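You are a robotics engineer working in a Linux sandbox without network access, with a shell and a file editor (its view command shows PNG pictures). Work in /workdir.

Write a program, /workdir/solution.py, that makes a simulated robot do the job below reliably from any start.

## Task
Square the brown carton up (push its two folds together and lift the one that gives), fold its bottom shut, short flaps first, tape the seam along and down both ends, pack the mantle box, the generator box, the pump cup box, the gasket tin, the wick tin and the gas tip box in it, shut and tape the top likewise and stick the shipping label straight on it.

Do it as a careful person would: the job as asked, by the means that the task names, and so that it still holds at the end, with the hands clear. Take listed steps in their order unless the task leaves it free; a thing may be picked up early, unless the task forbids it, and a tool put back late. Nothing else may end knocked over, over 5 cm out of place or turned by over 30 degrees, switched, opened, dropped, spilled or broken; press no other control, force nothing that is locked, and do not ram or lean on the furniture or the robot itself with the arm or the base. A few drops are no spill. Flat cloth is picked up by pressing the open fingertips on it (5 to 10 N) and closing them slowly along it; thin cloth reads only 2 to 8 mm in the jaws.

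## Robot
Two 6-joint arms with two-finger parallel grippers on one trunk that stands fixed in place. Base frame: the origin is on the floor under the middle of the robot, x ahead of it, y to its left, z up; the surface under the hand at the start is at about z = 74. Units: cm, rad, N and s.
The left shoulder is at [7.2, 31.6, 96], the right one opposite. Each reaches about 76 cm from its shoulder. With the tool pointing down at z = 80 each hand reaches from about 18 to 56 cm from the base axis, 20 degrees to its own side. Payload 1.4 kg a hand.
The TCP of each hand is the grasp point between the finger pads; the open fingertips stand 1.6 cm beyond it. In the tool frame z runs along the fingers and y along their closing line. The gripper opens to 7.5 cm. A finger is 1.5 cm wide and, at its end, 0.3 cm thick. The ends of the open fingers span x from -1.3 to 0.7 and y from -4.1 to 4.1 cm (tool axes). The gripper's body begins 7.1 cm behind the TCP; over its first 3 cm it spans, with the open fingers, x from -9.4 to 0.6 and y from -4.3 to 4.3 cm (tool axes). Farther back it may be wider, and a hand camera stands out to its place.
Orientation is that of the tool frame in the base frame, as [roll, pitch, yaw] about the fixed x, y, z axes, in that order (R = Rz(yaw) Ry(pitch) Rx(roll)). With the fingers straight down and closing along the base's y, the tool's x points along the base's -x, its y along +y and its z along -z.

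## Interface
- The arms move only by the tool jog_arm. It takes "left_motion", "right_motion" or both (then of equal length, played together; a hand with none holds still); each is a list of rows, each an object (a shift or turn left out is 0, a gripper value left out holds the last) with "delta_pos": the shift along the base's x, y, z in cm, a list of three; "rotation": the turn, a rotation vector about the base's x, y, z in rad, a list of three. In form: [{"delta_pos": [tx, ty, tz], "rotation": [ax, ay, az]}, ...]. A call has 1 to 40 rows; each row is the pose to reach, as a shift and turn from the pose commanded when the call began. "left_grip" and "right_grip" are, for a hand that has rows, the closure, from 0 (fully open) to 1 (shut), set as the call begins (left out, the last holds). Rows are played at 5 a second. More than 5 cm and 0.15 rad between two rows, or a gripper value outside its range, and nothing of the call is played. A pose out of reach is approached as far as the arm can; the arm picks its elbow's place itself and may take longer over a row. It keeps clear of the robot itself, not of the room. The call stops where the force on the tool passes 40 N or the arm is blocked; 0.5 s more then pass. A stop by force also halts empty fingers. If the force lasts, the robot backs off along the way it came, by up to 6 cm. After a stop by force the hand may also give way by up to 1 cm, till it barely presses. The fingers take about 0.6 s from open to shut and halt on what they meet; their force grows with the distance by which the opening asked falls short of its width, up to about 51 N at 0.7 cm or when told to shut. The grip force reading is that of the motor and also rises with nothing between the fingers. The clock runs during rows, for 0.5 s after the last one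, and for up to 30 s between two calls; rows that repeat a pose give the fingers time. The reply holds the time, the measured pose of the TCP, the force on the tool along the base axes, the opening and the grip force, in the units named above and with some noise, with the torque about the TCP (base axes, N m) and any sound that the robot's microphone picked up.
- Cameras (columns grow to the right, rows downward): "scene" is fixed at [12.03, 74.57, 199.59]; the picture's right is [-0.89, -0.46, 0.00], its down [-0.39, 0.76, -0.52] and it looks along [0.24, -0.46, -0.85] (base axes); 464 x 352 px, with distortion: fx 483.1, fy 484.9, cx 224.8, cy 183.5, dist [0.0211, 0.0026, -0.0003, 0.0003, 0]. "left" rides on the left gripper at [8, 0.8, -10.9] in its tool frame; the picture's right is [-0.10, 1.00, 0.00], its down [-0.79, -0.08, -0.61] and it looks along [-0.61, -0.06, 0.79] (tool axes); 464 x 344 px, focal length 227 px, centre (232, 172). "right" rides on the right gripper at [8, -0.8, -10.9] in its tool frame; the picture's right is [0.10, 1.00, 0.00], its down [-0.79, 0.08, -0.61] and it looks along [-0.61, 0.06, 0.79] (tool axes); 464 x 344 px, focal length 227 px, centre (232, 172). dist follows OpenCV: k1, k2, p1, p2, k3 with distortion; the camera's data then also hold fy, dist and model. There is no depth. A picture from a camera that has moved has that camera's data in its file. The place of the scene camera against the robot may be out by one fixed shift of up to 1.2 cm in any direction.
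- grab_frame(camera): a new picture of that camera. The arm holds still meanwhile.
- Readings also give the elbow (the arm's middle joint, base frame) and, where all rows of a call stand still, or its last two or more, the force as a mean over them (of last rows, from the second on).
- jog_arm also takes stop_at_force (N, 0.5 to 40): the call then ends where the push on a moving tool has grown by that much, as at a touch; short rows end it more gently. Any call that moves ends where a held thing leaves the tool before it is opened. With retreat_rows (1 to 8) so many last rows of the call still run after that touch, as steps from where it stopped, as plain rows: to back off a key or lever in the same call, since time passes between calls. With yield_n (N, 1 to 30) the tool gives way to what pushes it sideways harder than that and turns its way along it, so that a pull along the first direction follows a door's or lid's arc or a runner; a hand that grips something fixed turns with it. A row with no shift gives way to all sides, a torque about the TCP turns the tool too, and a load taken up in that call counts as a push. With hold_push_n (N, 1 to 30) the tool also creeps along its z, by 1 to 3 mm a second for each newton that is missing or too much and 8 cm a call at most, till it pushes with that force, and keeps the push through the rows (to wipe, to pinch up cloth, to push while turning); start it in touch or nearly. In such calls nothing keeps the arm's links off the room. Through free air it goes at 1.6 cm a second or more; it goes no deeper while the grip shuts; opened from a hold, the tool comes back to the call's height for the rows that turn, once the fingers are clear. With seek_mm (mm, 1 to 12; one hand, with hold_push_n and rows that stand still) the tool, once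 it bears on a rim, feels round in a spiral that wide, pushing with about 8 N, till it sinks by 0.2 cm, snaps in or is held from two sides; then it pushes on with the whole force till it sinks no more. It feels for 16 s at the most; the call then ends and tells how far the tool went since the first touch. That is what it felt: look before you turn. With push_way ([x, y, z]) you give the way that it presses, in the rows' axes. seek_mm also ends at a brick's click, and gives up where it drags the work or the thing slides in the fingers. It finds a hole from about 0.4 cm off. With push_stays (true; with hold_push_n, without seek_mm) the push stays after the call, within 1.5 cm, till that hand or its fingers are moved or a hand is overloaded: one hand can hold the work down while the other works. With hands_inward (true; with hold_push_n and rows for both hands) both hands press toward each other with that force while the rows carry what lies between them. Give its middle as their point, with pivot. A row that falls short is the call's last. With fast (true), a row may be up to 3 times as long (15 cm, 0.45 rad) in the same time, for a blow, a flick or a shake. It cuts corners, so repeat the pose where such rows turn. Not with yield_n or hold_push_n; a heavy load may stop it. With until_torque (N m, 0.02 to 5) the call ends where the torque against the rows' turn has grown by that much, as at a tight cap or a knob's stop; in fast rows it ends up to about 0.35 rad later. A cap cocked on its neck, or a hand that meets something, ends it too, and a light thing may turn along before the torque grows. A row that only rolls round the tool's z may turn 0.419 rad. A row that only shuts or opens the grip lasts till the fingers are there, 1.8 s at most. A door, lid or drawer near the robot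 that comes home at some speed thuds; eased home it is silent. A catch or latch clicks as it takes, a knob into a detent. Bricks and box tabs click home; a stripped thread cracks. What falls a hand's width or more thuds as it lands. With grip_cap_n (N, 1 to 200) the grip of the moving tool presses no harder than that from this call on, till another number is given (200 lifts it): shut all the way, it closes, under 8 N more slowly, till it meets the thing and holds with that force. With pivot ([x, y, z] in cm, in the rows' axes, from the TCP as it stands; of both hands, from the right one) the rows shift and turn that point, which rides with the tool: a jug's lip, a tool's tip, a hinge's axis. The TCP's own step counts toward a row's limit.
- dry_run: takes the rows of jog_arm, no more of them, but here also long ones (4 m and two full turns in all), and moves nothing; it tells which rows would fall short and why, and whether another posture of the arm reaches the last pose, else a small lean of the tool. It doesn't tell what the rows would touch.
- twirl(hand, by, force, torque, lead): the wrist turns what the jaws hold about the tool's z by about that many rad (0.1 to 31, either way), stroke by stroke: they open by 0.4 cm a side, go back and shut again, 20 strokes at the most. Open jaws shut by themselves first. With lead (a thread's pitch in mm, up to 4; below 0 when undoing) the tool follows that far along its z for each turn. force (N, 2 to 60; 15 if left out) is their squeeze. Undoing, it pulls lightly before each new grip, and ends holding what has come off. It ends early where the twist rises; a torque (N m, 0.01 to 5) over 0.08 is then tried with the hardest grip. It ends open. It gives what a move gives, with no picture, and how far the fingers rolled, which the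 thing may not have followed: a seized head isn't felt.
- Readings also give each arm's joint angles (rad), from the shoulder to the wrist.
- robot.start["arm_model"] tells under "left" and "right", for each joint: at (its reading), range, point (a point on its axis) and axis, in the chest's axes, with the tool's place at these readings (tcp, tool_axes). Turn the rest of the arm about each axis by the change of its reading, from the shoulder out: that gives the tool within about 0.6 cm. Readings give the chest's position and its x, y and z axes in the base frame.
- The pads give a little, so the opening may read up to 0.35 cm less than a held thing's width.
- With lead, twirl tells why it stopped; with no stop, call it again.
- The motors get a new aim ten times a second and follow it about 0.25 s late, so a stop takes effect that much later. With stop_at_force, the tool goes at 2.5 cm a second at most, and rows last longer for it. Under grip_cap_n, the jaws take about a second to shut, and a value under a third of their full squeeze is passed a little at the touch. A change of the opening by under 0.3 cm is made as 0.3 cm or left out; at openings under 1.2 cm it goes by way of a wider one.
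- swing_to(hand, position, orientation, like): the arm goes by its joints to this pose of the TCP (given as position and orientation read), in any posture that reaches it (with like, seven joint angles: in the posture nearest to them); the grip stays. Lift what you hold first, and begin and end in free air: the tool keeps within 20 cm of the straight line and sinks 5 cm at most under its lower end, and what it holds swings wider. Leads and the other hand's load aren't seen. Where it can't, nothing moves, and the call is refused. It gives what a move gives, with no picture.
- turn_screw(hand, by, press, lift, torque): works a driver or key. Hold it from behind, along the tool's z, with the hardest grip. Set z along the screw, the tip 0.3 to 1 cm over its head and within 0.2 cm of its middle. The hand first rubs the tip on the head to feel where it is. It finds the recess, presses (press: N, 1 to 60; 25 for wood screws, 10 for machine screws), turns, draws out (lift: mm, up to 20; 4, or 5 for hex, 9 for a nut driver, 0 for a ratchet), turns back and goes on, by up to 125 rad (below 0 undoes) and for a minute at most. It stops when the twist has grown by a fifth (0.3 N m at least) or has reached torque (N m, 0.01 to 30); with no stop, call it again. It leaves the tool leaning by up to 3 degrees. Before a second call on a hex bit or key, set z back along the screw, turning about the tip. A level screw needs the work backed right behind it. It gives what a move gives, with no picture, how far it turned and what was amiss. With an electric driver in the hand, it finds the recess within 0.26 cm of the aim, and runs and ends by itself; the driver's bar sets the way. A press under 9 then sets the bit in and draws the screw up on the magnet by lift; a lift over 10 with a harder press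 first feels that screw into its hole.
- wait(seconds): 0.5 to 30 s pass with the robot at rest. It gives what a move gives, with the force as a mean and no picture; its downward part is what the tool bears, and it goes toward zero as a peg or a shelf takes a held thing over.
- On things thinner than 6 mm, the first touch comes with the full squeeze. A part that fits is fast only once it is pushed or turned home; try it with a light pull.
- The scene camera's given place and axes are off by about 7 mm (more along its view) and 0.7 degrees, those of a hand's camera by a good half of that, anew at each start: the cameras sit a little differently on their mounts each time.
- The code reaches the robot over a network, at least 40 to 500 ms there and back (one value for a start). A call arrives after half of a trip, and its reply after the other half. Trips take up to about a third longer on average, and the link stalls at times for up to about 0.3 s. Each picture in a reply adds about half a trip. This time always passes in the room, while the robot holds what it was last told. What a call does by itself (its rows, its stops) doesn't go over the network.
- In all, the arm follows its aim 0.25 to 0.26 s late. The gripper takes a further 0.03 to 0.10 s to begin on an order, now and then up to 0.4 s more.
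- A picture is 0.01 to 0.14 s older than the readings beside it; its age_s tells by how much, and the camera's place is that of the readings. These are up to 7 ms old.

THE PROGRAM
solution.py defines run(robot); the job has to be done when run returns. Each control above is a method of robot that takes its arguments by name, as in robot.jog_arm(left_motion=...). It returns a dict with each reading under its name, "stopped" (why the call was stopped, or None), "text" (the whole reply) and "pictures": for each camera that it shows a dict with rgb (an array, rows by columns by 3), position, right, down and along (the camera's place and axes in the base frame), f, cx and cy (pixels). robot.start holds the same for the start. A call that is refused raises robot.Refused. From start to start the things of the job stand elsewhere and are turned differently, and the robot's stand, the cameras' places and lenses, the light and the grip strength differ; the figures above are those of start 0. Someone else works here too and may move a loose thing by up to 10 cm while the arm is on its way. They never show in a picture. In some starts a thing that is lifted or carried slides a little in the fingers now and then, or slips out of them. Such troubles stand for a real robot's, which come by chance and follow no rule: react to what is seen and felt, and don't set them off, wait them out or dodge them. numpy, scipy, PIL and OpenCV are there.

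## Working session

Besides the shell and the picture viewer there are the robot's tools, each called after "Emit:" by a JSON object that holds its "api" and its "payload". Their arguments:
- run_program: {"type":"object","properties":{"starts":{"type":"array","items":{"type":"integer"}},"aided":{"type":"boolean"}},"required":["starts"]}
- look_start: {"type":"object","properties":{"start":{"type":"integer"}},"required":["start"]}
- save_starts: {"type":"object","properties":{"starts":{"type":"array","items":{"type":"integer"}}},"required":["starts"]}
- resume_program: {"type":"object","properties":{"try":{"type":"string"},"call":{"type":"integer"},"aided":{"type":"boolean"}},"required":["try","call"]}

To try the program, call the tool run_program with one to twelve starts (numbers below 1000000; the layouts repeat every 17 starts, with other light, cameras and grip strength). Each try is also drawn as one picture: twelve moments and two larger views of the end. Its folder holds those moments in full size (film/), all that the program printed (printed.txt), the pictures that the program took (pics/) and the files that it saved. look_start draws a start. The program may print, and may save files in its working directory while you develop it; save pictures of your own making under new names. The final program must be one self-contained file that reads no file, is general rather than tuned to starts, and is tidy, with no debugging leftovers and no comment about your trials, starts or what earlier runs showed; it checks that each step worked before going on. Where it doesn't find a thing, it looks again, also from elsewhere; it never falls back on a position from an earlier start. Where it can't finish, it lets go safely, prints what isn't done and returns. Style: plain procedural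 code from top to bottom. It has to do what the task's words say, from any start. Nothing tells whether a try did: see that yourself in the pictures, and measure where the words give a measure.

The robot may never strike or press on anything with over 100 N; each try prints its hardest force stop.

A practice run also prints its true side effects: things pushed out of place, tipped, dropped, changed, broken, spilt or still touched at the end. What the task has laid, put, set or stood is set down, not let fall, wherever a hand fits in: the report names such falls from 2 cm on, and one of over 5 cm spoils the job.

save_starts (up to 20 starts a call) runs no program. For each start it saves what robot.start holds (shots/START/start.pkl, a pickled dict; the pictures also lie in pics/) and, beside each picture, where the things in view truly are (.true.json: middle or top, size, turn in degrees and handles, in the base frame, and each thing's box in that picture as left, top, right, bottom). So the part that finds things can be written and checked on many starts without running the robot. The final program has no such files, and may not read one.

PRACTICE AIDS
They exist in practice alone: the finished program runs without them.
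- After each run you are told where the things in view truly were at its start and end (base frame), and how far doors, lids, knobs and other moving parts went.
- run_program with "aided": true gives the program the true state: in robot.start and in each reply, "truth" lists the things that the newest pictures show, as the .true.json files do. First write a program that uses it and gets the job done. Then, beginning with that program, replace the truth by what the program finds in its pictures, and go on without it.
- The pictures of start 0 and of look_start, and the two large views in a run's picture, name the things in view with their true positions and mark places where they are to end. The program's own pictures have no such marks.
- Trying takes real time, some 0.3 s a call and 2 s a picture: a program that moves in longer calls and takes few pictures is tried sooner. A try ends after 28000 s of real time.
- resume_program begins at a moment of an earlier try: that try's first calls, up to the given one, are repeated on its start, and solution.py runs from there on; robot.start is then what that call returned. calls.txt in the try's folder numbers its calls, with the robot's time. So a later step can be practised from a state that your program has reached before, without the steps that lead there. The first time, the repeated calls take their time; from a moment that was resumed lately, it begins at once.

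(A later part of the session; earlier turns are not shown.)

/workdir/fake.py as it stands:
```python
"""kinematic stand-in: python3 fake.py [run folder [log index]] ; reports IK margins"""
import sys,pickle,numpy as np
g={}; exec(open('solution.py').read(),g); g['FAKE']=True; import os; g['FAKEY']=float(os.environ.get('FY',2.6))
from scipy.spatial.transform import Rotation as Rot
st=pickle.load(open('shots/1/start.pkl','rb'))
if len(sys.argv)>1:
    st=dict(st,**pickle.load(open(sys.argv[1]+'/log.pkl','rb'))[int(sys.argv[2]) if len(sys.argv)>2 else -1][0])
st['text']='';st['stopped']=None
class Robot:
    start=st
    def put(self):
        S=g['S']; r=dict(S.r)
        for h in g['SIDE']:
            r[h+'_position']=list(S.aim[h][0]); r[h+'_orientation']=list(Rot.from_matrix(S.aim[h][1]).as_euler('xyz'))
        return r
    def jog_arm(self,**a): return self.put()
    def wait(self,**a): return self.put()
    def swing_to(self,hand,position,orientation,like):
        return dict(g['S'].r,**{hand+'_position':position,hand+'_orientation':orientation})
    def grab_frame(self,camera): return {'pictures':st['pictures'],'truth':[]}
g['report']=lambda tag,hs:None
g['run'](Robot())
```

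```bash
cd /workdir; cat lib0.py lib1.py lib2.py mk.py
```

```text
import math, pickle
import cv2
import numpy as np
from scipy.spatial.transform import Rotation as Rot
np.set_printoptions(precision=2, suppress=True, linewidth=160)
SIDE = {'left': 1.0, 'right': -1.0}
X, Y, Z = np.eye(3)
TABLE = 74.0
def vec(*a): return np.array(a, float)
def unit(v):
    v = np.asarray(v, float)
    return v / np.linalg.norm(v)
def turn(axis, deg): return Rot.from_rotvec(unit(axis) * math.radians(deg)).as_matrix()
def tool(z, x):
    z = unit(z); x = np.asarray(x, float); x = unit(x - z * (x @ z))
    return np.array([x, np.cross(z, x), z]).T
R0 = np.array([[0, 0, 1.], [0, 1, 0], [-1, 0, 0]])
LO = np.array([-2.58, -1.536, 0.035, -1.536, 0.035, -2.06]); HI = np.array([3.02, 2.06, 3.054, 1.536, 3.107, 2.06])
L1, L2, B2 = 26.4, math.hypot(24.5, 6), math.atan2(6, 24.5)
def wrap(a): return (a + math.pi) % (2 * math.pi) - math.pi
def ik(h, p, R):
    """joint angles (six), margin to the nearest limit in rad, and points of the arm"""
    s = SIDE[h]
    w = p - 16.63 * R[:, 2] - 4.4 * R[:, 0]
    d = w - vec(6, 30 * s, 95.98)
    a1 = math.atan2(d[1], d[0])
    c1, s1 = math.cos(a1), math.sin(a1)
    M = np.array([[c1, s1, 0], [-s1, c1, 0], [0, 0, 1]]) @ R @ R0.T
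    a5 = math.asin(max(-1, min(1, M[1, 0])))
    pit = math.atan2(-M[2, 0], M[0, 0])
    a6 = math.atan2(-M[1, 2], M[1, 1])
    r = math.hypot(d[0], d[1]) - 2 - 7.4 * math.cos(pit); z = d[2] + 7.4 * math.sin(pit)
    D = math.hypot(r, z)
    c = (D * D - L1 * L1 - L2 * L2) / (2 * L1 * L2)
    e = math.acos(max(-1, min(1, c)))
    a2 = math.atan2(r, z) - math.atan2(L2 * math.sin(e), L1 + L2 * math.cos(e))
    a3 = e - (math.pi / 2 - B2)
    a4 = wrap(pit - a2 - a3)
    q = np.array([-s * a1, a2, a3 + math.pi / 2, a4, math.pi / 2 + s * a5, -s * a6])
    m = min((q - LO).min(), (HI - q).min(), (L1 + L2 - D) / 10)
    u = vec(c1, s1, 0); sh = vec(6, 30 * s, 95.98) + 2 * u
    return q, m, np.array([sh, sh + L1 * (u * math.sin(a2) + Z * math.cos(a2)), sh + r * u + z * Z, w])
def Rof(o): return Rot.from_euler('xyz', o).as_matrix()
def rv(A, B): return Rot.from_matrix(B @ A.T).as_rotvec()
def fk(h, q):
    """TCP, tool axes, and each joint's point and axis"""
    s = SIDE[h]
    steps = [(vec(6, 30 * s, 95.98), -s * Z, q[0]), (2 * X, Y, q[1]), (L1 * Z, Y, q[2] - math.pi / 2), (vec(24.5, 0, 6), Y, q[3]),
             (7.4 * X, s * Z, q[4] - math.pi / 2), (0 * X, -s * X, q[5])]
    p, R, pts, axs = np.zeros(3), np.eye(3), [], []
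    for off, ax, a in steps:
        p = p + R @ off; pts.append(p); axs.append(R @ ax)
        R = R @ Rot.from_rotvec(ax * a).as_matrix()
    return p + R @ vec(16.63, 0, -4.4), R @ R0, np.array(pts), np.array(axs)
def jac(h, q):
    p, R, pts, axs = fk(h, q)
    return np.vstack([np.cross(axs, p - pts).T / 100, axs.T])
KP = np.array([80, 80, 80, 10, 10, 10.])
def loaded(h, p, R, F, T=(0, 0, 0)):
    q = ik(h, np.asarray(p, float), R)[0]
    return fk(h, q + jac(h, q).T @ np.r_[F, T] / KP)[:2]
def outward(h, p): return unit((np.asarray(p, float) - vec(6, 30 * SIDE[h], 0)) * [1, 1, 0])
def lean(h, p, R, want=0.12):
    """R, leant away from the shoulder by as little as reaching p takes"""
    ax = np.cross(outward(h, p), Z)
    for a in range(0, 62, 2):
        A = turn(ax, a) @ R
        if ik(h, np.asarray(p, float), A)[1] > want: break
    return A
def project(cam, P):
    d = np.asarray(P, float) - cam['position']
    z = d @ cam['along']; x = d @ cam['right'] / z; y = d @ cam['down'] / z
    if 'dist' in cam:
        k1, k2, p1, p2, k3 = cam['dist']; r2 = x * x + y * y; k = 1 + r2 * (k1 + r2 * (k2 + r2 * k3))
        x, y = x * k + 2 * p1 * x * y + p2 * (r2 + 2 * x * x), y * k + p1 * (r2 + 2 * y * y) + 2 * p2 * x * y
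    return np.stack([cam['cx'] + cam['f'] * x, cam['cy'] + cam.get('fy', cam['f']) * y], -1)
CAPS=np.array([[4.01,-6.49,-3.39,-8.55,5.74,-.46,.21],[-4.43,.57,-7.07,-2.34,.46,-16.74,.73],[3.52,1.25,-8.02,11.33,.02,-11.65,.6],[-6,-10.24,-11.95,-.4,7.65,-9.77,.85],[1.47,-1.59,7.25,-6.7,-4.31,-4.29,.54],[-10.36,-5.82,-10.33,-13.29,4.26,-13.87,.59]])
def apart(P):
    c=[]
    for h in SIDE:
        p,R=P[h][:2]; m=vec(1,SIDE[h],1); J=ik(h,p,R)[2]
        c.append((np.r_[p+(CAPS[:,:3]*m)@R.T,J[:3]],np.r_[p+(CAPS[:,3:6]*m)@R.T,J[1:]],np.r_[CAPS[:,6],5.72,4.06,2.71]))
    (a,b,r),(c,d,q)=c; a=a[:,None];b=b[:,None]
    u=b-a;v=d-c;w=a-c; A=(u*u).sum(-1)+1e-9;B=(u*v).sum(-1);C=(v*v).sum(-1)+1e-9;D=(u*w).sum(-1);E=(v*w).sum(-1)
    s=np.clip((B*E-C*D)/(A*C-B*B+1e-9),0,1); t=np.clip((B*s+E)/C,0,1); s=np.clip((B*t-D)/A,0,1)
    M=np.linalg.norm(w+s[...,None]*u-t[...,None]*v,axis=-1)-r[:,None]-q
    return M.min(),np.unravel_index(M.argmin(),M.shape)
BAND = np.array([4.5, 13, 9, 5, 5, 7]) * 1e-3
class S: pass
FAKE = False; FAKEY = 2.6
def init(robot):
    S.robot = robot; S.r = robot.start; S.n = 0; S.truth = {}; S.log = []; S.W = {}
    S.cmd, S.aim, S.off, S.bias = {}, {}, {}, {}
    for h in SIDE: resync(h)
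def resync(h):
    S.cmd[h] = pose(h); S.aim[h] = pose(h) + (np.zeros(3),); S.off[h] = np.zeros(6); S.bias[h] = np.zeros(6); S.W['carry_' + h] = 0
def pose(h): return np.array(S.r[h + '_position'], float), Rof(S.r[h + '_orientation'])
def force(h): return np.array(S.r[h + '_contact_force'], float)
def fm(v, d=1): return '[' + ' '.join('%.*f' % (d, x) for x in v) + ']'
def extra(r):
    return ' | '.join(l[:170] for l in r['text'].split('\n') if not l.startswith(('clock', 'left_', 'right_', 'chest', 'stopped')) and 'joints allow' not in l and 'stops so far' not in l)
def report(tag, hs):
    S.log.append(({k: v for k, v in S.r.items() if k not in ('pictures', 'arm_model')}, dict(S.cmd), dict(S.aim)))
    pickle.dump(S.log, open('log.pkl', 'wb'))
    if tag in ('#', 'fix') and not S.r['stopped'] and not extra(S.r): return
    for h in hs:
        p, R = pose(h)
        print('%d %s %s p%s e%s a%s F%s w%.2f' % (S.n, tag, h[0], fm(p), fm(p - S.aim[h][0]), fm(np.degrees(rv(S.aim[h][1], R)), 0), fm(force(h), 0), S.r[h + '_gripper_width']), *([(S.r['stopped'] or '')[:110], extra(S.r)] if h == hs[-1] else []))
def wrench(h, R, F):
    W, com, tip = S.W.get('load_' + h, (0, np.zeros(3), np.zeros(3)))
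    W = S.W.get('carry_' + h, 0)
    return np.r_[F + W * Z, (np.cross(R @ com, W * Z) + np.cross(R @ tip, F)) / 100]
def path(moves, step=2.6, ang=0.08, grip=None, tag='', hold=0, **kw):
    """moves: hand -> list of (p, R[, F]); equal lengths"""
    hs = list(moves); aims = {h: [] for h in hs}; cur = {h: S.aim[h] for h in hs}
    for k in range(len(moves[hs[0]])):
        nxt = {h: (np.asarray(moves[h][k][0], float), moves[h][k][1], np.asarray(moves[h][k][2], float) if len(moves[h][k]) > 2 else np.zeros(3)) for h in hs}
        n = max(max(np.linalg.norm(nxt[h][0] - cur[h][0]) / step, np.linalg.norm(rv(cur[h][1], nxt[h][1])) / ang, np.linalg.norm(nxt[h][2] - cur[h][2]) / 1.8) for h in hs)
        n = max(1, math.ceil(n))
        for h in hs:
            (p0, A, F0), (p1, B, F1) = cur[h], nxt[h]; w = rv(A, B)
            aims[h] += [(p0 + (p1 - p0) * i / n, Rot.from_rotvec(w * i / n).as_matrix() @ A, F0 + (F1 - F0) * i / n) for i in range(1, n + 1)]
        cur = nxt
    for h in hs: aims[h] += [aims[h][-1]] * hold
    for i in range(0, len(aims[hs[0]]), 40):
        a = dict(kw); worst = (9,); tr={h:[] for h in hs}
        for h in hs:
            p0, A = S.cmd[h]; q0 = ik(h, *S.aim[h][:2])[0]; rows = []
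            for p, R, F in aims[h][i:i + 40]:
                q, m, _ = ik(h, p, R)
                if FAKE: m = min(m, (_[3][0] - 24 + (_[3][2] - 84) * 1.5) / 10 + .05) if _[3][2] < 90 else m
                if FAKE and m < worst[0]: worst = (m, h, p, q)
                if m < -.03 and not FAKE: raise RuntimeError('IK %s %s %s %s' % (h, tag, fm(p), fm(q, 2)))
                S.off[h] = np.clip(S.off[h] + 4 * (q - q0), -BAND, BAND); q0 = q
                W = S.W.get('carry_' + h, 0); S.W['carry_' + h] = W + np.clip(S.W.get('load_' + h, (0,))[0] - W, -.7, .7)
                c = fk(h, np.clip(q + S.off[h] + S.bias[h] + jac(h, q).T @ wrench(h, R, F) / KP, LO + .005, HI - .005))[:2]
                rows.append({'delta_pos': [float(v) for v in c[0] - p0], 'rotation': [float(v) for v in rv(A, c[1])]})
                S.cmd[h] = c; S.aim[h] = (p, R, F); tr[h].append(c)
            a[h + '_motion'] = rows
            if grip and h in grip: a[h + '_grip'] = grip[h]
        if FAKE and worst[0] < .08: print('MARGIN %.2f' % worst[0], worst[1], tag, S.n, fm(worst[2]), fm(worst[3], 2))
        if FAKE:
            d,k=min((apart({h:tr[h][k] if h in hs else S.cmd[h] for h in SIDE}),k) for k in range(len(rows)))
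            if d[0]<2: print('CLOSE %.1f pair %d%d call %d row %d/%d'%(d[0],*d[1],S.n,k,len(rows)),*[fm((tr[h][k] if h in hs else S.cmd[h])[0]) for h in SIDE])
        S.r = S.robot.jog_arm(**a); S.n += 1
        report(tag, hs)
        if S.r['stopped'] or 'out of reach' in S.r['text']:
            for h in (SIDE if S.r['stopped'] else hs): resync(h)
            return False
    return True
def go(h, p, R=None, F=(0, 0, 0), grip=None, **kw):
    return path({h: [(p, S.aim[h][1] if R is None else R, F)]}, grip=None if grip is None else {h: grip}, **kw)
def grip(h, g, hold=3, **kw): return go(h, *S.aim[h], grip=g, hold=hold, tag='grip', **kw)
def trim(h, tol=0.12, n=2):
    for i in range(n):
        p, R = pose(h)
        if np.linalg.norm(p - S.aim[h][0]) < tol: break
        e = ik(h, *S.aim[h][:2])[0] - ik(h, p, R)[0]
        q = ik(h, *S.cmd[h])[0] - ik(h, p, R)[0]
        new = np.where(np.abs(e) > .002, np.sign(e) * BAND, S.off[h])
        S.bias[h] += np.where(new * S.off[h] > 0, e, 0); S.off[h] = new
        go(h, *S.aim[h], tag='fix')
def swing(h, p, R):
    q, m, _ = ik(h, np.asarray(p, float), R)
    if m < 0: print('  IK! swing', q)
    S.r = S.robot.swing_to(hand=h, position=[float(v) for v in p], orientation=[float(v) for v in Rot.from_matrix(R).as_euler('xyz')], like=[float(v) for v in np.insert(q, 2, 0)]); S.n += 1
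    resync(h); S.cmd[h] = (np.asarray(p, float), R); S.aim[h] = S.cmd[h] + (np.zeros(3),); report('swing', [h])
def snap(c):
    r = S.robot.grab_frame(camera=c); S.n += 1
    S.truth = {o['name']: o for o in r.get('truth') or []}
    return r['pictures'][c]
def carton(all=False):
    t = S.truth
    s = ' '.join('%s=%.0f' % (''.join(w[0] for w in n.split()[2:]), o['now']) for n, o in t.items() if 'now' in o and 'carton' in n and 'back wall' not in n and (all or abs(o['now']) > 2.6) and 'right wall' not in n)
    for n in ['brown carton'] + ['red tape gun'] * ('load_right' in S.W):
        if n in t: s += ' | %s %s y%.0f t%.0f' % (n.split()[-1], fm(t[n]['centre']), t[n]['yaw'], t[n]['tilt'])
    print('   T', S.n, s)
def flat(cam='scene'):
    if FAKE: return vec(50 if FAKEY>-10 else 54,FAKEY+7.5,74),-Y,X
    snap(cam);carton()
    o=S.truth['brown carton inside']; c=np.array(o['top']);c[2]=74
    u=turn(Z,o['yaw'])@X; n=np.cross(Z,u)
    return c+4.45*n,u,n
def touch(h, p, R, down=1.0):
    """p: where the TCP should meet the surface; returns the height at which it does"""
    go(h, p - down * Z, R, step=.35, tag='#', hold=1)
    return pose(h)[0][2]
def back(cam='scene'):
    """frame of the back wall: origin at flat-coordinates (0,0) on its inner face, columns u,n,m"""
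    if FAKE: return np.zeros(3),np.eye(3)
    snap(cam); carton()
    o=S.truth['brown carton back wall']; n=-unit(o['axis']); d=np.array(o['pivot'])-o['centre']; d-=n*(d@n)
    u=turn(n,-.9)@unit(d); m=np.cross(u,n)
    return np.array(o['pivot'])-26*u, np.array([u,n,m]).T
def save(name, cam):
    c = snap(cam); cv2.imwrite(name + '.png', c['rgb'][:, :, ::-1]); return c
def look(h, at, frm, up):
    """tool pose that puts the camera of hand h at frm, looking at at; up: rough direction of the tool's x"""
    s = SIDE[h]; al = unit([-.61, -.06 * s, .79]); A = tool(al, X); B = tool(np.asarray(at, float) - frm, up); R = B @ A.T
    return np.asarray(frm, float) - R @ vec(8, .8 * s, -10.9), R
def gun():
    o = S.truth['red tape gun']; f = turn(Z, o['yaw']) @ X; t = np.cross(Z, f)
    return np.array(o['centre']) + 14.15 * f - 5.05 * t, f, t
def ongun(roller, f, t, sig=30, a=19.5):
    s = np.cross(f, t); g = math.radians(sig)
    return roller - a * f + 2.8 * t, tool(f * math.sin(g) - s * math.cos(g), -f * math.cos(g) - s * math.sin(g))
def gunpose(roller, d, lam):
    l = math.radians(lam)
    return roller, -Z * math.cos(l) - d * math.sin(l), -d * math.cos(l) + Z * math.sin(l)
def box(cam='scene',guess=None):
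    """centre and axes u,n,m of the squared carton"""
    if FAKE: return guess or (vec(45,-5,86.7),np.array([X,-Z,Y]).T)
    snap(cam); carton()
    o=S.truth['brown carton back wall']; n=-unit(o['axis']); d=np.array(o['pivot'])-o['centre']; d-=n*(d@n)
    u=turn(n,-.9)@unit(d); m=np.cross(u,n); t=math.radians(180-o['now'])
    return np.array(o['centre'])-7.5*(u*math.cos(t)+m*math.sin(t))-.18*m, np.array([u,n,m]).T
def margin(h,L): return min(ik(h,np.asarray(w[0],float),w[1])[1] for w in L)
def both(L,**kw):
    return path({h:[f(h) for f in L] for h in SIDE},**kw)
def effort(h):
    """force that the hand exerts, from the joints' deflection"""
    q=ik(h,*pose(h))[0]; R=pose(h)[1]; d=ik(h,*S.cmd[h])[0]-q; w0=wrench(h,R,0*X); d-=jac(h,q).T@w0/KP; d=d-np.clip(d,-BAND*.7,BAND*.7); J=jac(h,q).T@np.array([wrench(h,R,e)-w0 for e in np.eye(3)]).T
    return np.linalg.lstsq(J/(KP*BAND)[:,None],d/BAND,rcond=None)[0]
def see(cam='scene'):
    if not FAKE: snap(cam); carton()
def frame(guess):
    if FAKE: return guess
    see(); o=S.truth['brown carton']; f=-turn(Z,o['yaw'])@X; w=np.cross(Z,f)
    return np.array(o['centre'])-7.67*w,f,w
def moment(a,width): return .11*width*(a-max(0,.62*(a-10)))
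def jointwise(h,*L,n=8):
    """waypoints through the poses L, evenly spaced in the joints"""
    qs=[ik(h,*w[:2])[0] for w in (S.aim[h],)+L]
    return [fk(h,a+(b-a)*k/n)[:2] for a,b in zip(qs,qs[1:]) for k in range(1,n+1)]
LOC={'':(0,7.67,0),' back wall':(0,-7.67,0),' left wall':(11.15,0,0),' right wall':(-11.15,0,0),' front bottom flap':(0,3.85,5.1),' back bottom flap':(0,-3.85,5.1),' left bottom flap':(7.4,0,4.55),' right bottom flap':(-7.4,0,4.6),' inside':None}
def bx(guess=None):
    if FAKE: return guess
    snap('scene'); A=[(v,S.truth['brown carton'+k]['centre']) for k,v in LOC.items() if v and 'brown carton'+k in S.truth]
    if len(A)<3: print('   B ?',len(A)); return guess
    a,b=np.array(A,float).transpose(1,0,2); r=Rot.align_vectors(b-b.mean(0),a-a.mean(0))[0]; C=b.mean(0)-r.apply(a.mean(0))
    print('   B',S.n,len(A),fm(C),'rot',fm(np.degrees(r.as_rotvec()),0)); return C,r.as_matrix()
"""python3 mk.py [run folder, last stage done [, stage to stop after]] -> solution.py"""
import sys,pickle,base64,os,py_compile
src=''.join(open(f).read() for f in ('lib0.py','lib1.py','lib2.py','job.py'))
blob=None; a=sys.argv[1:]
if a and a[0].startswith('runs'):
    st=pickle.load(open(a[0]+'/states.pkl','rb'))[a[1]]; a=a[2:]
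    blob=base64.b64encode(pickle.dumps(st)).decode(); print('resume call',st['n'])
src+='\nBLOB=%r\nSTOP=%r\n'%(blob,a[0] if a else None)+'''
def run(robot):
    import base64
    init(robot); names=[f.__name__ for f in STAGES]; k=0; states={}
    if BLOB:
        st=pickle.loads(base64.b64decode(BLOB)); k=names.index(st.pop('stage'))+1; r=st.pop('r')
        for a,v in st.items(): setattr(S,a,v)
        if FAKE: S.r=dict(S.r,**r)
    for f in STAGES[k:]:
        print('--',f.__name__,S.n); f()
        states[f.__name__]=pickle.loads(pickle.dumps(dict({a:getattr(S,a) for a in ('cmd','aim','off','bias','n','W')},stage=f.__name__,r={k:v for k,v in S.r.items() if k not in ('pictures','arm_model','truth')})))
        if not FAKE: pickle.dump(states,open('states.pkl','wb'))
        if f.__name__==STOP: break
'''
open('solution.py','w').write(src); py_compile.compile('solution.py',doraise=True)
os.system('python3 fake.py 2>&1 | grep -E "^--|MARGIN|Error|line|CLOSE"')
```

```bash
cd /workdir; cat job.py
```

```text
PS=-12
def flapframe(u,n,b):
    b,ps=np.radians([b,PS]); d=n*np.cos(b)-Z*np.sin(b)
    return tool(d*np.cos(ps)+u*np.sin(ps),u)
def hook():
    c,u,n=flat(); S.W.update(c=c,u=u,n=n)
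    P=tool(-Z+.5*n+.75*u,-n)
    def ap(z): return c+9*u+1.5*n+Z*z-1.5*P[:,2]
    R=flapframe(u,n,30)
    def at(nn,z,w=7.5,R=R): return c+14*u+nn*n+Z*z-1.6*R[:,2]+(w/2+.3)*R[:,1]*np.sign(R[2,1])-.5*R[:,0]
    path({'left':[(ap(14)-10*u,P),(ap(3.5),P)],'right':[(at(-12,12)+6*u,R),(at(-14,3),R)]},tag='#',grip={'left':1,'right':0})
    path({'left':[(ap(.5),P),(ap(.5),P,-12*Z)]},step=.4,tag='#')
    zr=touch('right',at(-14,0),R)-at(0,0)[2]
    path({'right':[(at(-14,zr),R),(at(-11,zr),R)]},step=.4,tag='#')
    n0=(pose('right')[0]-at(0,0))@n
    go('right',at(n0+.1,zr+1.4),R,1*n+1*Z,step=.4,tag='#')
    go('right',at(n0+3,zr+.9),R,4*n+1*Z,step=.4,tag='#')
    n1=(pose('right')[0]-at(0,0))@n
    print('zr %.1f n0 %.1f n1 %.1f'%(zr,n0,n1))
    go('right',at(n1,zr+.7),R,step=.4,tag='#')
    path({'left':[(ap(.5),P),(ap(4),P),(ap(10)-12*u,P)]},step=2,tag='#')
    R2=flapframe(u,n,27)
    go('right',at(n1+1.2,zr+7.5,.4,R2),R2,step=1,grip=1,hold=4)
def square():
    u,n=S.W['u'],S.W['n']; gu,gn=13.5,-12
    far=(pose('right')[0]-gu*u+23.8*n)*[1,1,0]+74*Z
    def at(h,t,push=0,back=0,up=0):
        pit=np.interp(t,[60,100],[15,0]); T=turn(-u,pit); N,M=T@n,T@Z
        a=u*math.cos(math.radians(t))+M*math.sin(math.radians(t))
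        fold=far-12.9*N+(np.interp(t,[35,90],[0,13])-11.2)*u+.35*M
        G=fold+15*a+(gu-4)*u+gn*N+np.interp(t,[0,30],[1.8,1])*M; C=fold-2*N
        F=unit(G-C)*push
        if h=='right': return G,flapframe(u,n,np.interp(t,[0,30],[27,20])+pit-15+np.interp(t,[100,130],[0,8])),-F-np.interp(t,[75,100],[0,6])*Z
        R=tool(-Z+.4*n+np.interp(t,[40,100],[.05,.8])*u,-n)
        tip=C-(.4+back)*u; tip=tip+R[:,2]*(tip[2]-74.8)/-R[2,2]
        return tip-1.5*R[:,2]+up*Z,R,F
    path({'left':[at('left',2,0,4,9),at('left',2,0,3)]},tag='#',step=1.5)
    go('left',*at('left',2,0,-.5),step=.6,tag='#')
    both([lambda h:at(h,2,12)],step=.6,tag='#')
    for t,f in ((20,14),(40,13),(60,8),(80,4),(100,2)):
        both([lambda h:at(h,t,f)],step=.8,tag='#')
        if t in (40,60): see()
    both([lambda h:at(h,118,0,5,2),lambda h:at(h,134,0,10,3)],step=.7,tag='#'); see()
    p,R,_=S.aim['left']
    path({'right':[at('right',110),at('right',90)[:2]],'left':[(p+10*Z-4*u,R),(vec(35,25,102),R)]},step=1.2,tag='#')
def stand():
    u,n=S.W['u'],S.W['n']; C=S.W['C']=vec(47,-5,74)
    p,R=S.aim['right'][:2]
    Rg=np.array([u,n,Z])@flapframe(u,n,0)
    def at(pitch,yaw): return turn(Z,-yaw)@turn(Y,pitch)@np.array([-Y,X,Z]).T@Rg
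    end=C+vec(1.5,-8.6,24.7)
    path({'right':[(p+5*Z,at(30,0)),(vec(38,(p[1]+end[1])/2,103),at(60,0)),(end+vec(-6,0,4),at(80,45)),(end+vec(-3,0,2),at(96,90))]},step=1.5,ang=.07,tag='#')
    go('right',end,turn(Y,-6)@at(96,90),step=.5,hold=2);see()
def true_up():
    B=pose('right')[0]*[1,1,0]+vec(-1.5,.7,96.5)
    L=tool(vec(.15,-.4,-1),Y)
    def at(t,gap=0): return B-11*X+11*(turn(Z,t)@X)+(.6+gap)*X-1.5*L[:,2],L
    path({'left':[(at(74,3)[0]+vec(0,2,4.5),L),at(74,3)]},tag='#',step=1.5)
    go('left',*at(108),step=.6,tag='#',hold=2);see()
    go('left',*at(85,2),step=.8,tag='#')
    p,R=S.aim['right'][:2]
    go('right',p,R,grip=.7,hold=2,tag='#')
    path({'right':[(p+vec(-1.5,-1.5,5),tool(vec(.5,.3,-1),R[:,0]))],'left':[(at(85,2)[0]+vec(-2,6,6),tool(vec(.3,-.4,-1),Y))]},tag='#');see()
def arc(H,o,a,rho,off=0):
    r=math.radians(a)
    return H+rho*(Z*math.cos(r)-o*math.sin(r))+off*(o*math.cos(r)+Z*math.sin(r))
def tilted(d,deg): return d*math.sin(math.radians(deg))-Z*math.cos(math.radians(deg))
def show(a,h):
    if not FAKE: print(a,fm(effort(h),0),fm(pose(h)[0]-S.aim[h][0]),end='');see()
def brace(h,H,o,gap=0,up=0):
    """fingertips against the wall under the crease H, whose outward normal is o"""
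    w=np.cross(Z,o); side=w*np.sign(w[1])*SIDE[h] if abs(o[0])>.7 else -X
    if o[0]>.7:
        p=H+(.9+gap)*o+1*side+(up-1.8)*Z; return p,lean(h,p,tool(.25*o-.75*side-Z,side))
    R=tool(-1.3*o-.6*side-Z,-Z) if o[0]<-.7 else tool(-1.5*o-Z,-Z)
    p=H+(.5+gap)*o+(up-1)*Z-1.5*R[:,2]
    return p,lean(h,p,R)
def push(h,H,o,a,gap=0,k=1,wide=1):
    R=tool(tilted(-o,np.interp(a,[40,90,125],[50,35,15])),o)
    if wide>1: R=tool(R[:,2]+.35*X,o)
    F=-k*wide*(np.interp(a,[0,15,30,60,90],[0,6.5,6,2.5,0])*o+np.interp(a,[0,15,50,90,110,125],[0,3,3.5,4,4.5,5])*Z)
    return arc(H,o,a,np.interp(a,[20,70],[6 if wide==1 else 4.7,5.2]),.6+gap)-1.5*R[:,2],R,F
def park(C,hs=SIDE):
    P={h:C*[1,1,0]+vec(-3,19*SIDE[h],103) for h in hs}
    path({h:[(P[h],lean(h,P[h],tool(vec(.4,-.5*SIDE[h],-1),SIDE[h]*Y)))] for h in hs},tag='#',step=3,ang=.12)
def far_flap():
    C,f,w=frame((vec(47,-5,86.7),X,Y)); C[2]=91.8; H=C+11*f
    def at(a,gap=0,k=1):
        z=unit(np.interp(a,[0,40,90],[.35,.35,.4])*w-Z+np.interp(a,[0,40,90],[.95,.9,.25])*f); R=tool(z,-w)
        up=R[:,1]*np.sign(R[2,1]); V=k*np.interp(a,[0,10,30,60,90,110],[7,8,6,5,6,9])
        return (arc(H,f,a,7.5)+z+.4*up if a<=40 else arc(H,f,a,5,.5)-1.5*z)+gap*Z,R,-V*Z
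    path({'left':[brace('left',C-11*f,-f,4,10),brace('left',C-11*f,-f,2.5)]},tag='#')
    path({'right':[at(0,3,0)],'left':[brace('left',C-11*f,-f,0)]},grip={'right':1,'left':1},tag='#')
    path({'right':[at(0,0,0),at(0)]},step=.6,tag='#')
    for a in (30,60,90,125):
        if not path({'right':[at(b) for b in (a-20,a-10,a)]},step=.6,tag='#',hold=2): break
        show(a,'right')
    path({'right':[at(100,0,.4),at(90,0,0),at(80,4,0),at(60,10,0)],'left':[brace('left',C-11*f,-f,g,u) for g,u in ((1,0),(2,0),(4,5),(4,11))]},step=1.5,tag='#')
    park(C)
def fold(h,b,C,o,half,top,wide):
    """hand h folds the flap on the side o while hand b braces the opposite wall"""
    H,B=C+half*o,C-half*o
    over=lambda p,R,*F:(p*[1,1,0]+103*Z,lean(h,p*[1,1,0]+103*Z,R))
    path({h:[over(*push(h,H,o,0,4,0,wide)),push(h,H,o,0,3,0,wide)],b:[brace(b,B,-o,2.5,11),brace(b,B,-o,2.5)]},grip={h:.3 if wide==1 else 1,b:1 if wide==1 else .2},tag='#',step=2)
    path({b:[brace(b,B,-o)],h:[push(h,H,o,0,0,0,wide)]},step=.6,tag='#')
    last=0
    for a in top:
        L=[push(h,H,o,c,wide=wide) for c in np.linspace(last,a,4)[1:]]; last=a
        if not path({h:L,b:[brace(b,B,-o)+(-.8*o*(l[2]@o),) for l in L]},step=.6,tag='#',hold=2): break
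        show(a,h)
    path({h:[push(h,H,o,75,0,0,wide),push(h,H,o,50,2,0,wide),over(*push(h,H,o,20,3,0,wide))],b:[brace(b,B,-o,1),brace(b,B,-o,2.5,2),brace(b,B,-o,2.5,11)]},step=1.5,tag='#')
    park(C)
def near_flap():
    C,f,w=frame((vec(47,-5,86.7),X,Y)); C[2]=91.8
    fold('right','left',C,-f,11,(15,30,60,90),1)
def crimp(sg):
    C,f,w=frame((vec(47,-5,86.7),X,Y)); C[2]=91.8; o=sg*f; H=C+11*o-3.6*w
    def at(d,x):
        p=H-x*o-d*Z; R=lean('right',p+1.6*Z,tool(-Z-.06*w,-w),.08); return p-1.6*R[:,2],R
    path({'right':[at(-10,1.1),at(-5,1.1)]},grip={'right':.3},tag='#')
    for d,x,wd in ((-1.2,1.1,5.25),(-1.2,.9,6.4),(2.2,.9,6.4),(2.2,.9,4.4),(4.7,1,4.4),(4.7,.7,2.0),(2,1.2,4.6)):
        go('right',*at(d,x),-2.5*Z*(wd!=4.6),step=.6,tag='#',grip=1-wd/7.5,hold=3)
        if wd<4.5: show(wd,'right')
    path({'right':[at(-3,1.2),at(-10,1.2)]},step=1,tag='#');see()
def crimps(): crimp(-1);crimp(1);park(vec(45,-5,0))
def front_flap():
    C,f,w=frame((vec(47,-5,86.7),X,Y)); C[2]=92.1
    fold('left','right',C,w,7.5,(15,30,60,102),1.5)
def back_flap():
    C,f,w=frame((vec(47,-5,86.7),X,Y)); C[2]=92.1
    fold('right','left',C,-w,7.5,(15,30,60,102),1.5);see()
GUESS=(vec(42,-7.8,86.7),turn(Z,2)@X,turn(Z,2)@Y)
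SIG=35
def slide():
    if not FAKE: see(); assert all(S.truth.get('brown carton %s bottom flap'%k,{'now':50})['now']>35 for k in ('front','back'))
    C,f,w=frame((vec(47.5,-7,86.7),turn(Z,12)@X,turn(Z,12)@Y)); C[2]=91; C2=vec(41,-7.8,91); w2=turn(Z,2)@Y
    def at(C,w,gap=0,up=0,F=0): return lambda h:brace(h,C+7.6*SIDE[h]*w,SIDE[h]*w,gap,up)+(-F*SIDE[h]*w,)
    both([at(C,w,4,9),at(C,w,2.5)],tag='#',grip={'left':0,'right':0},step=2)
    both([at(C,w),at(C,w,F=3),at(C2,w2,F=3)],step=.6,ang=.04,tag='#',hold=2)
    C3,f3,w3=frame(GUESS); C2+=(GUESS[0]-C3)*[1,1,0]
    both([at(C2,w2,F=3)],step=.6,ang=.04,tag='#',hold=2)
    both([at(C2,w2),at(C2,w2,2),at(C2,w2,5,9)],step=1,tag='#');park(C2);see()
def gunat(roller,d,lam,F=0*X):
    L=[ongun(*gunpose(roller,turn(Z,a)@d,lam),SIG,18.7) for a in range(-10,11)]
    return L[np.argmax([min(ik('right',*l)[1],.18)-.001*abs(i-10) for i,l in enumerate(L)])]+(F,)
def roller():
    p,R=pose('right'); return p+R@S.W['load_right'][2]
def take_gun():
    for k in range(3):
        if FAKE: r,f,t=vec(67.6,-29.2,78.1),X,Y
        else:
            go('right',vec(44,-28,96),tool(vec(.35,0,-1),-X),tag='#',grip=0); see('right'); r,f,t=gun()
        S.W.setdefault('gun',(r,f,t)); p,R=ongun(r,f,t,SIG,18.7)
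        path({'right':[(p-12*R[:,2]+6*Z,R),(p-5*R[:,2],R)]},tag='#',grip={'right':.2},grip_cap_n=200)
        go('right',p,R,step=.6,hold=2,tag='#'); grip('right',1,hold=5)
        S.W['load_right']=(5,R.T@(r-14*f+4*t-p),R.T@(r-p))
        for z in (3,11):
            ok=go('right',p+z*Z,R,step=.8,hold=2);see()
            if not ok: break
        if ok: return
        S.W['load_right']=(0,0*X,0*X); S.W['carry_right']=0
    raise RuntimeError('no gun')
def hold(C,f,w,up=0,V=0,y=0):
    d=unit(f-.25*w); R=tool(tilted(d,38+1.5*up),-d); return C-2*f+y*w+(up-.06*V)*Z-1.6*R[:,2],R,-V*Z
def anchor(C,f,w,up=0,V=0,y=5.8):
    d=unit(.45*f-w); R=tool(tilted(d,42),-f-.45*w); return C+2*f+y*w+(up-.08*V)*Z-1.6*R[:,2],R,-V*Z
def press_flaps():
    C,f,w=frame(GUESS); C[2]=92.4
    path({'left':[hold(C,f,w,10),hold(C,f,w,5.5)]},grip={'left':0},tag='#')
    path({'left':[hold(C,f,w,3,1),hold(C,f,w,1.2,6)]},step=.5,tag='#');see()
    go('left',*hold(C,f,w,1.2,7),grip=.6,hold=4,tag='#');see()
    go('left',*hold(C,f,w,0,13),hold=1);see()
def gun_up():
    C,f,w=frame(GUESS); C[2]=92.4; S.W['box']=C,f,w; d=-f
    p,R=S.aim['right'][:2]
    L=jointwise('right',(p+vec(-4,0,8),turn(Y,-12)@R),gunat(C+16*f-19*w+6*Z,turn(Z,-12)@d,55),gunat(C+15*f-10*w+2*Z,turn(Z,-7)@d,28),gunat(C+14.5*f-2*Z,d,18),n=6)
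    if FAKE: print('CLOSE',*[fm(p+R@S.W['load_right'][2],0) for p,R in L])
    path({'right':L},step=2,hold=2);see()
def troller():
    o=S.truth['red tape gun']; c=np.array(o['centre']); v=np.array(o['handles'][0])-c
    s=turn(Z,o['yaw'])@-Y; s=turn(np.cross(Z,s),o['tilt']-90)@s; v=unit(v-s*(v@s)); f=turn(s,-13.8)@-v; t=np.cross(s,f)
    return c+14.15*f-5.05*t,f,t
def st(tag,*L,pic=None):
    C,f,w=S.W['box']; d=-f; M=np.array([f,w,Z])
    path({'right':[gunat(C+x*f+z*Z,d,l,H*f-V*Z) for x,z,l,H,V in L]},step=.5,ang=.05,tag='#',hold=2)
    if FAKE: return
    snap('scene'); T=S.truth
    if pic: save(pic,'right'); T=dict(T,**S.truth); S.truth=T
    r,n,t=troller(); print(tag,'read',fm(M@(roller()-C)),'true',fm(M@(r-C)),'lam %.0f'%np.degrees(np.arcsin(n@f)),fm(effort('right'),0),end='');carton()
def tape1():
    st('near',(13.5,-5,9,0,0))
    st('wall',(12.55,-5,9,0,0),(12.55,-5,9,-4,0))
    st('up',(12.55,-3,11,-4,0))
    st('up',(12.55,-1,15,-4,0))
    st('up',(12.55,0,15,-2,0),(12,1.8,15,-1.5,0))
    st('dn',(9,1.8,15,0,0),(9,1.2,15,0,3),(9,1,15,0,9))
def tape2():
    C,f,w=S.W['box']
    path({'left':[hold(C,f,w,-.4),hold(C-2*f,f,w,2,0,1),hold(C-2*f,f,w,3,0,10),anchor(C,f,w,2.5,0,9),anchor(C,f,w,1.5)]},step=1.5,tag='#');see()
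    path({'left':[anchor(C,f,w),anchor(C,f,w,0,11)]},step=.5,tag='#',grip={'left':1});see()
    st('top',(3,1,25,-1,9),(-3,1,35,-1,9))
    st('top',(-10,1.2,48,0,7))
    st('top',(-10.2,1.2,50,0,0),(-12.3,.5,52,0,0),(-12.8,-1.9,52,0,0))
    st('wall',(-12,-2.2,52,0,0),(-12,-2.2,52,4,0))
    st('wall',(-12,-2.2,52,7,0))
    st('wall',(-12,-3.5,52,7,0))
    st('wall',(-12,-5,52,7,0))
    for l in (44,36,28): st('cut',(-12,-5,l,6,0))
    st('off',(-12,-5,28,0,0),(-16,-5.4,22,0,0))
def put_gun():
    C,f,w=S.W['box']; d=-f; r,gf,gt=S.W['gun']; p,R=ongun(r,gf,gt,SIG,18.7)
    path({'left':[anchor(C,f,w),anchor(C,f,w,4,0,10),anchor(C,f,w,8,0,22)]},step=2,tag='#')
    L=jointwise('right',gunat(C-15*f+2*Z,d,30)[:2],gunat(C-8*f+5*Z,d,40)[:2],gunat(C+10*f-8*w+7*Z,d,60)[:2],(p+vec(-4,0,19),turn(Y,-12)@R),(p+8*Z,R),n=6)
    if FAKE: print('CLOSE',*[fm(p+R@S.W['load_right'][2],0) for p,R in L])
    path({'right':L},step=2.5,hold=2,tag='#');trim('right');see()
    go('right',p+.3*Z,R,step=.6,tag='#'); S.W['load_right']=(0,0*X,0*X)
    go('right',p,R,hold=8,tag='#'); grip('right',.3)
    path({'right':[(p-6*R[:,2],R),(p-12*R[:,2]+8*Z,R)]},tag='#');see()
LOOK=max((look('left',vec(53,-8,88),vec(x,y,z),vec(*u)) for x in (58,61) for y in (6,10,14) for z in (92,96,100) for u in ((1,0,0),(0,0,1),(1,0,1),(0,1,0),(-1,0,0),(1,0,-1))),key=lambda l:ik('left',*l)[1]-(l[0][2]<95))
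def inspect():
    C,f,w=S.W['box']
    go('right',*look('right',C-11*f-3*Z,C+vec(-24,-12,6),-Z),tag='#',grip=0); save('e1','right')
    go('right',vec(36,-26,100),tool(vec(.4,.3,-1),-Y),tag='#')
    p,R=vec(50,8,100),tool(vec(.5,-.6,-.8),vec(1,.8,0))
    for k in (1,2):
        go('left',*LOOK,tag='#',grip=0)
    save('e2','left')
def shift(C,w,C2,w2):
    def at(C,w,gap=0,up=0,F=0): return lambda h:brace(h,C+7.6*SIDE[h]*w,SIDE[h]*w,gap,up)+(-F*SIDE[h]*w,)
    both([at(C,w,4,9),at(C,w,2.5)],tag='#',grip={'left':0,'right':0},step=2)
    both([at(C,w),at(C,w,F=3),at(C2,w2,F=3)],step=.6,ang=.04,tag='#',hold=2)
    both([at(C2,w2),at(C2,w2,3)],step=1,tag='#')
def clamp(h,G,roll,gap=0,F=0):
    o=SIDE[h]*Y; z=unit(-o+.24*X-.165*Z)
    return G+(8.0+gap)*o-1.5*z,tool(z,turn(Y,roll)@X),-F*o
def flip1():
    C,f,w=frame(GUESS); C[2]=90; y=0
    shift(C,w,vec(C[0],y,90),Y)
    C,f,w=frame((vec(42.3,0,86.6),X,Y)); G=vec(C[0]-6.5,C[1],87.4)
    both([lambda h:clamp(h,G+2*Z,25,4),lambda h:clamp(h,G,20,2.5)],grip={'left':1,'right':1},tag='#',step=2,ang=.1)
    both([lambda h:clamp(h,G,20),lambda h:clamp(h,G,20,0,5)],step=.6,tag='#',hold=2)
    for x,z,r in ((37,92,40),(39,97,75),(42,97,105),(47,95,110),(51,91.2,112)):
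        both([lambda h:clamp(h,vec(x,y,z),r,0,5)],step=.7,ang=.05,tag='#',hold=1);bx()
    G=vec(51,y,91.2)
    both([lambda h:clamp(h,G,112),lambda h:clamp(h,G,112,3),lambda h:clamp(h,G+6*Z,112,8)],step=1,tag='#');park(vec(40,y,0))
PACK=vec(42,4,74)
def flip2():
    C,M=bx((vec(49,1,85.35),turn(Y,90))); f,w=unit(M[:,2]*[1,1,0]),unit(M[:,1]*[1,1,0])
    P=C*[1,1,0]-10.4*f+7.67*w+85.6*Z; R=turn(w,-82)@tool(-Z,-f)
    path({'right':[(vec(30,-28,102),tool(vec(.3,0,-1),-X))],'left':[(P-5.5*f+9*Z+w,turn(w,18)@R)]},tag='#',grip={'left':.45})
    path({'left':[(P-4.8*f+.7*Z,R),(P,R)]},step=1,tag='#',hold=2); grip('left',1,hold=5)
    E=PACK+vec(0,7.67,15.8)
    def at(p,th): return p,turn(Y,-th)@tool(-Z,-X)
    path({'left':[(P+3*Z,R),at(vec(39,9.5,92),55),at(vec(40.5,10.5,94),25),at(E+2.5*Z,-3)]},step=1,ang=.05,tag='#',hold=1);bx()
    go('left',*at(E-.5*Z,-7),step=.5,hold=1);bx(); grip('left',.6)
    go('left',*at(E+7*Z,15),tag='#');bx()
ITEMS={'mantle box':(7,5,3),'generator box':(9,2.6,2.4),'gasket tin':(5,5,2.4),'pump cup box':(5,4,2.8),'wick tin':(4.2,4.2,3.2),'gas tip box':(4.2,3.6,2.6)}
def upright(guess):
    C,M=bx((guess,np.eye(3))); f=unit(M[:,0]*[1,1,0])*np.sign(M[0,0]); return C*[1,1,0],f,np.cross(Z,f)
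def grasp(name,c,yaw):
    best=[]; p=vec(c[0],c[1],77.0)
    for a0 in range(0,360,15 if 'tin' in name else 90 if ITEMS[name][0]<6 else 180):
        for dy in (0,-9,9,-18,18):
            for side in (0,-8,8):
                a=turn(Z,yaw+a0+dy)@X; w=np.cross(Z,a)
                for pit in range(0,46,3):
                    R=turn(w,-pit)@turn(a,side)@tool(-Z,-a); q=p+(1-math.cos(math.radians(pit)))*-.5*Z
                    if min(ik('left',q+k*Z,R)[1] for k in (0,3))>.07:
                        best.append((pit+2*abs(side)+.9*abs(dy)+3*(a0%180>0 and 'box' in name)+2*abs(ik('left',q,R)[0][5]),pit,side,dy,q,R)); break
    b=min(best,key=lambda b:b[0]); print(name,b[1:4]); return b[4:]
def down(p,f,want=.07):
    for a in range(0,45):
        R=turn(np.cross(Z,f),-a)@tool(-Z,-f)
        if ik('left',p,R)[1]>want: break
    return p,R
def pack():
    from_=[('mantle box',3,74.6),('generator box',-3,74.6),('gasket tin',3,77.6),('wick tin',-3,77),('pump cup box',3,80),('gas tip box',-3,80.2)]
    for name,y,z in from_:
        C,f,w=upright(vec(42.8,3.2,0))
        if FAKE: import lay; S.truth=lay.load(1)
        if name in S.truth: S.W[name]=S.truth[name]
        for n in ITEMS:
            if n in S.truth: S.W[n]=S.truth[n]
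        o=S.W[name]; p,R=grasp(name,o['centre'],o['yaw']); inw=-outward('left',p)
        def above(k):
            q=p+k*Z+inw*max(0,k-3)*.6; return q,lean('left',q,R,.07)
        side=down(C+16*w+99*Z,f)
        path({'left':jointwise('left',side,above(12),above(4.5),n=3)},grip={'left':0},step=3,ang=.12,tag='#')
        go('left',p,R,step=.8,hold=2,tag='#'); grip('left',1,hold=5,grip_cap_n=15)
        at=lambda x,zz:down(C+x*f+y*w+zz*Z,f); z+=1.8; x=1.6 if z<82 else 0
        path({'left':[above(3),above(12)]+jointwise('left',above(12),side,at(-1.5,97),n=3)[3:]+[at(-1.5,90),at(-1.5,max(83,z+1))]},step=2,ang=.1,tag='#')
        go('left',*at(x+.4,max(83,z+1)),step=.5,hold=1); bx()
        go('left',*at(x-.2,z+1),step=.6,tag='#'); go('left',*at(x-.5,z-.2),step=.4,hold=2)
        grip('left',1-min(7.5,S.r['left_gripper_width']+1.6)/7.5,hold=3)
        path({'left':[at(x-.3,max(83,z+3)),at(0,88),at(-1,97)]},step=1.5,tag='#')
        if not FAKE:
            save(name[:4],'left'); print([(n[:4],fm((np.array(S.truth[n]['centre'])-C)@np.array([f,w,Z]).T),S.truth[n]['tilt']) for n in ITEMS if n in S.truth and S.truth[n]['centre'][1]<15])
def probe():
    C,f,w=upright(vec(42.8,3.2,0))
    go('left',*down(vec(36,12,100),X),grip=.5,tag='#')
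    for k,(frm,up) in enumerate(((vec(40,-14,112),Z),(vec(24,-10,112),X))):
        c=[look('right',vec(37,12,108),frm,u) for u in (Z,-Z,X,-X,X+Z,X-Z,-X-Z,Z-X)]
        go('right',*max(c,key=lambda l:min(ik('right',*l)[1],.2)+.01*apart({'right':l,'left':S.aim['left']})[0]),grip=0,tag='#',hold=2); save('h%d'%k,'right')
    go('right',vec(30,-28,102),tool(vec(.3,0,-1),-X),tag='#')
    for z in (82,79,76.5):
        for d in ((1,0),(0,1),(-1,0),(0,-1)):
            at=lambda x,y,zz:down(C+x*f+y*w+zz*Z,f)
            path({'left':([at(-1.5,0,97),at(-1.5,0,83)] if S.aim['left'][0][2]>90 else [])+[at(1,0,S.aim['left'][0][2] if S.aim['left'][0][2]<90 else 83),at(1,0,z),at(1+3.5*d[0],4*d[1],z)]},step=.8,tag='#',hold=1)
            C,f,w=upright(vec(42.8,3.2,0)); p,R=pose('left'); M=np.array([f,w,Z]); print('P',z,d,fm(M@(p-C)),'tool x',fm(M@R[:,0],2),'z',fm(M@R[:,2],2))
    go('left',*at(1,0,83),tag='#');go('left',*at(0,0,97),tag='#')
STAGES=[hook,square,stand,true_up,far_flap,near_flap,crimps,front_flap,back_flap,slide,take_gun,press_flaps,gun_up,tape1,tape2,put_gun,flip1,flip2,probe]
```

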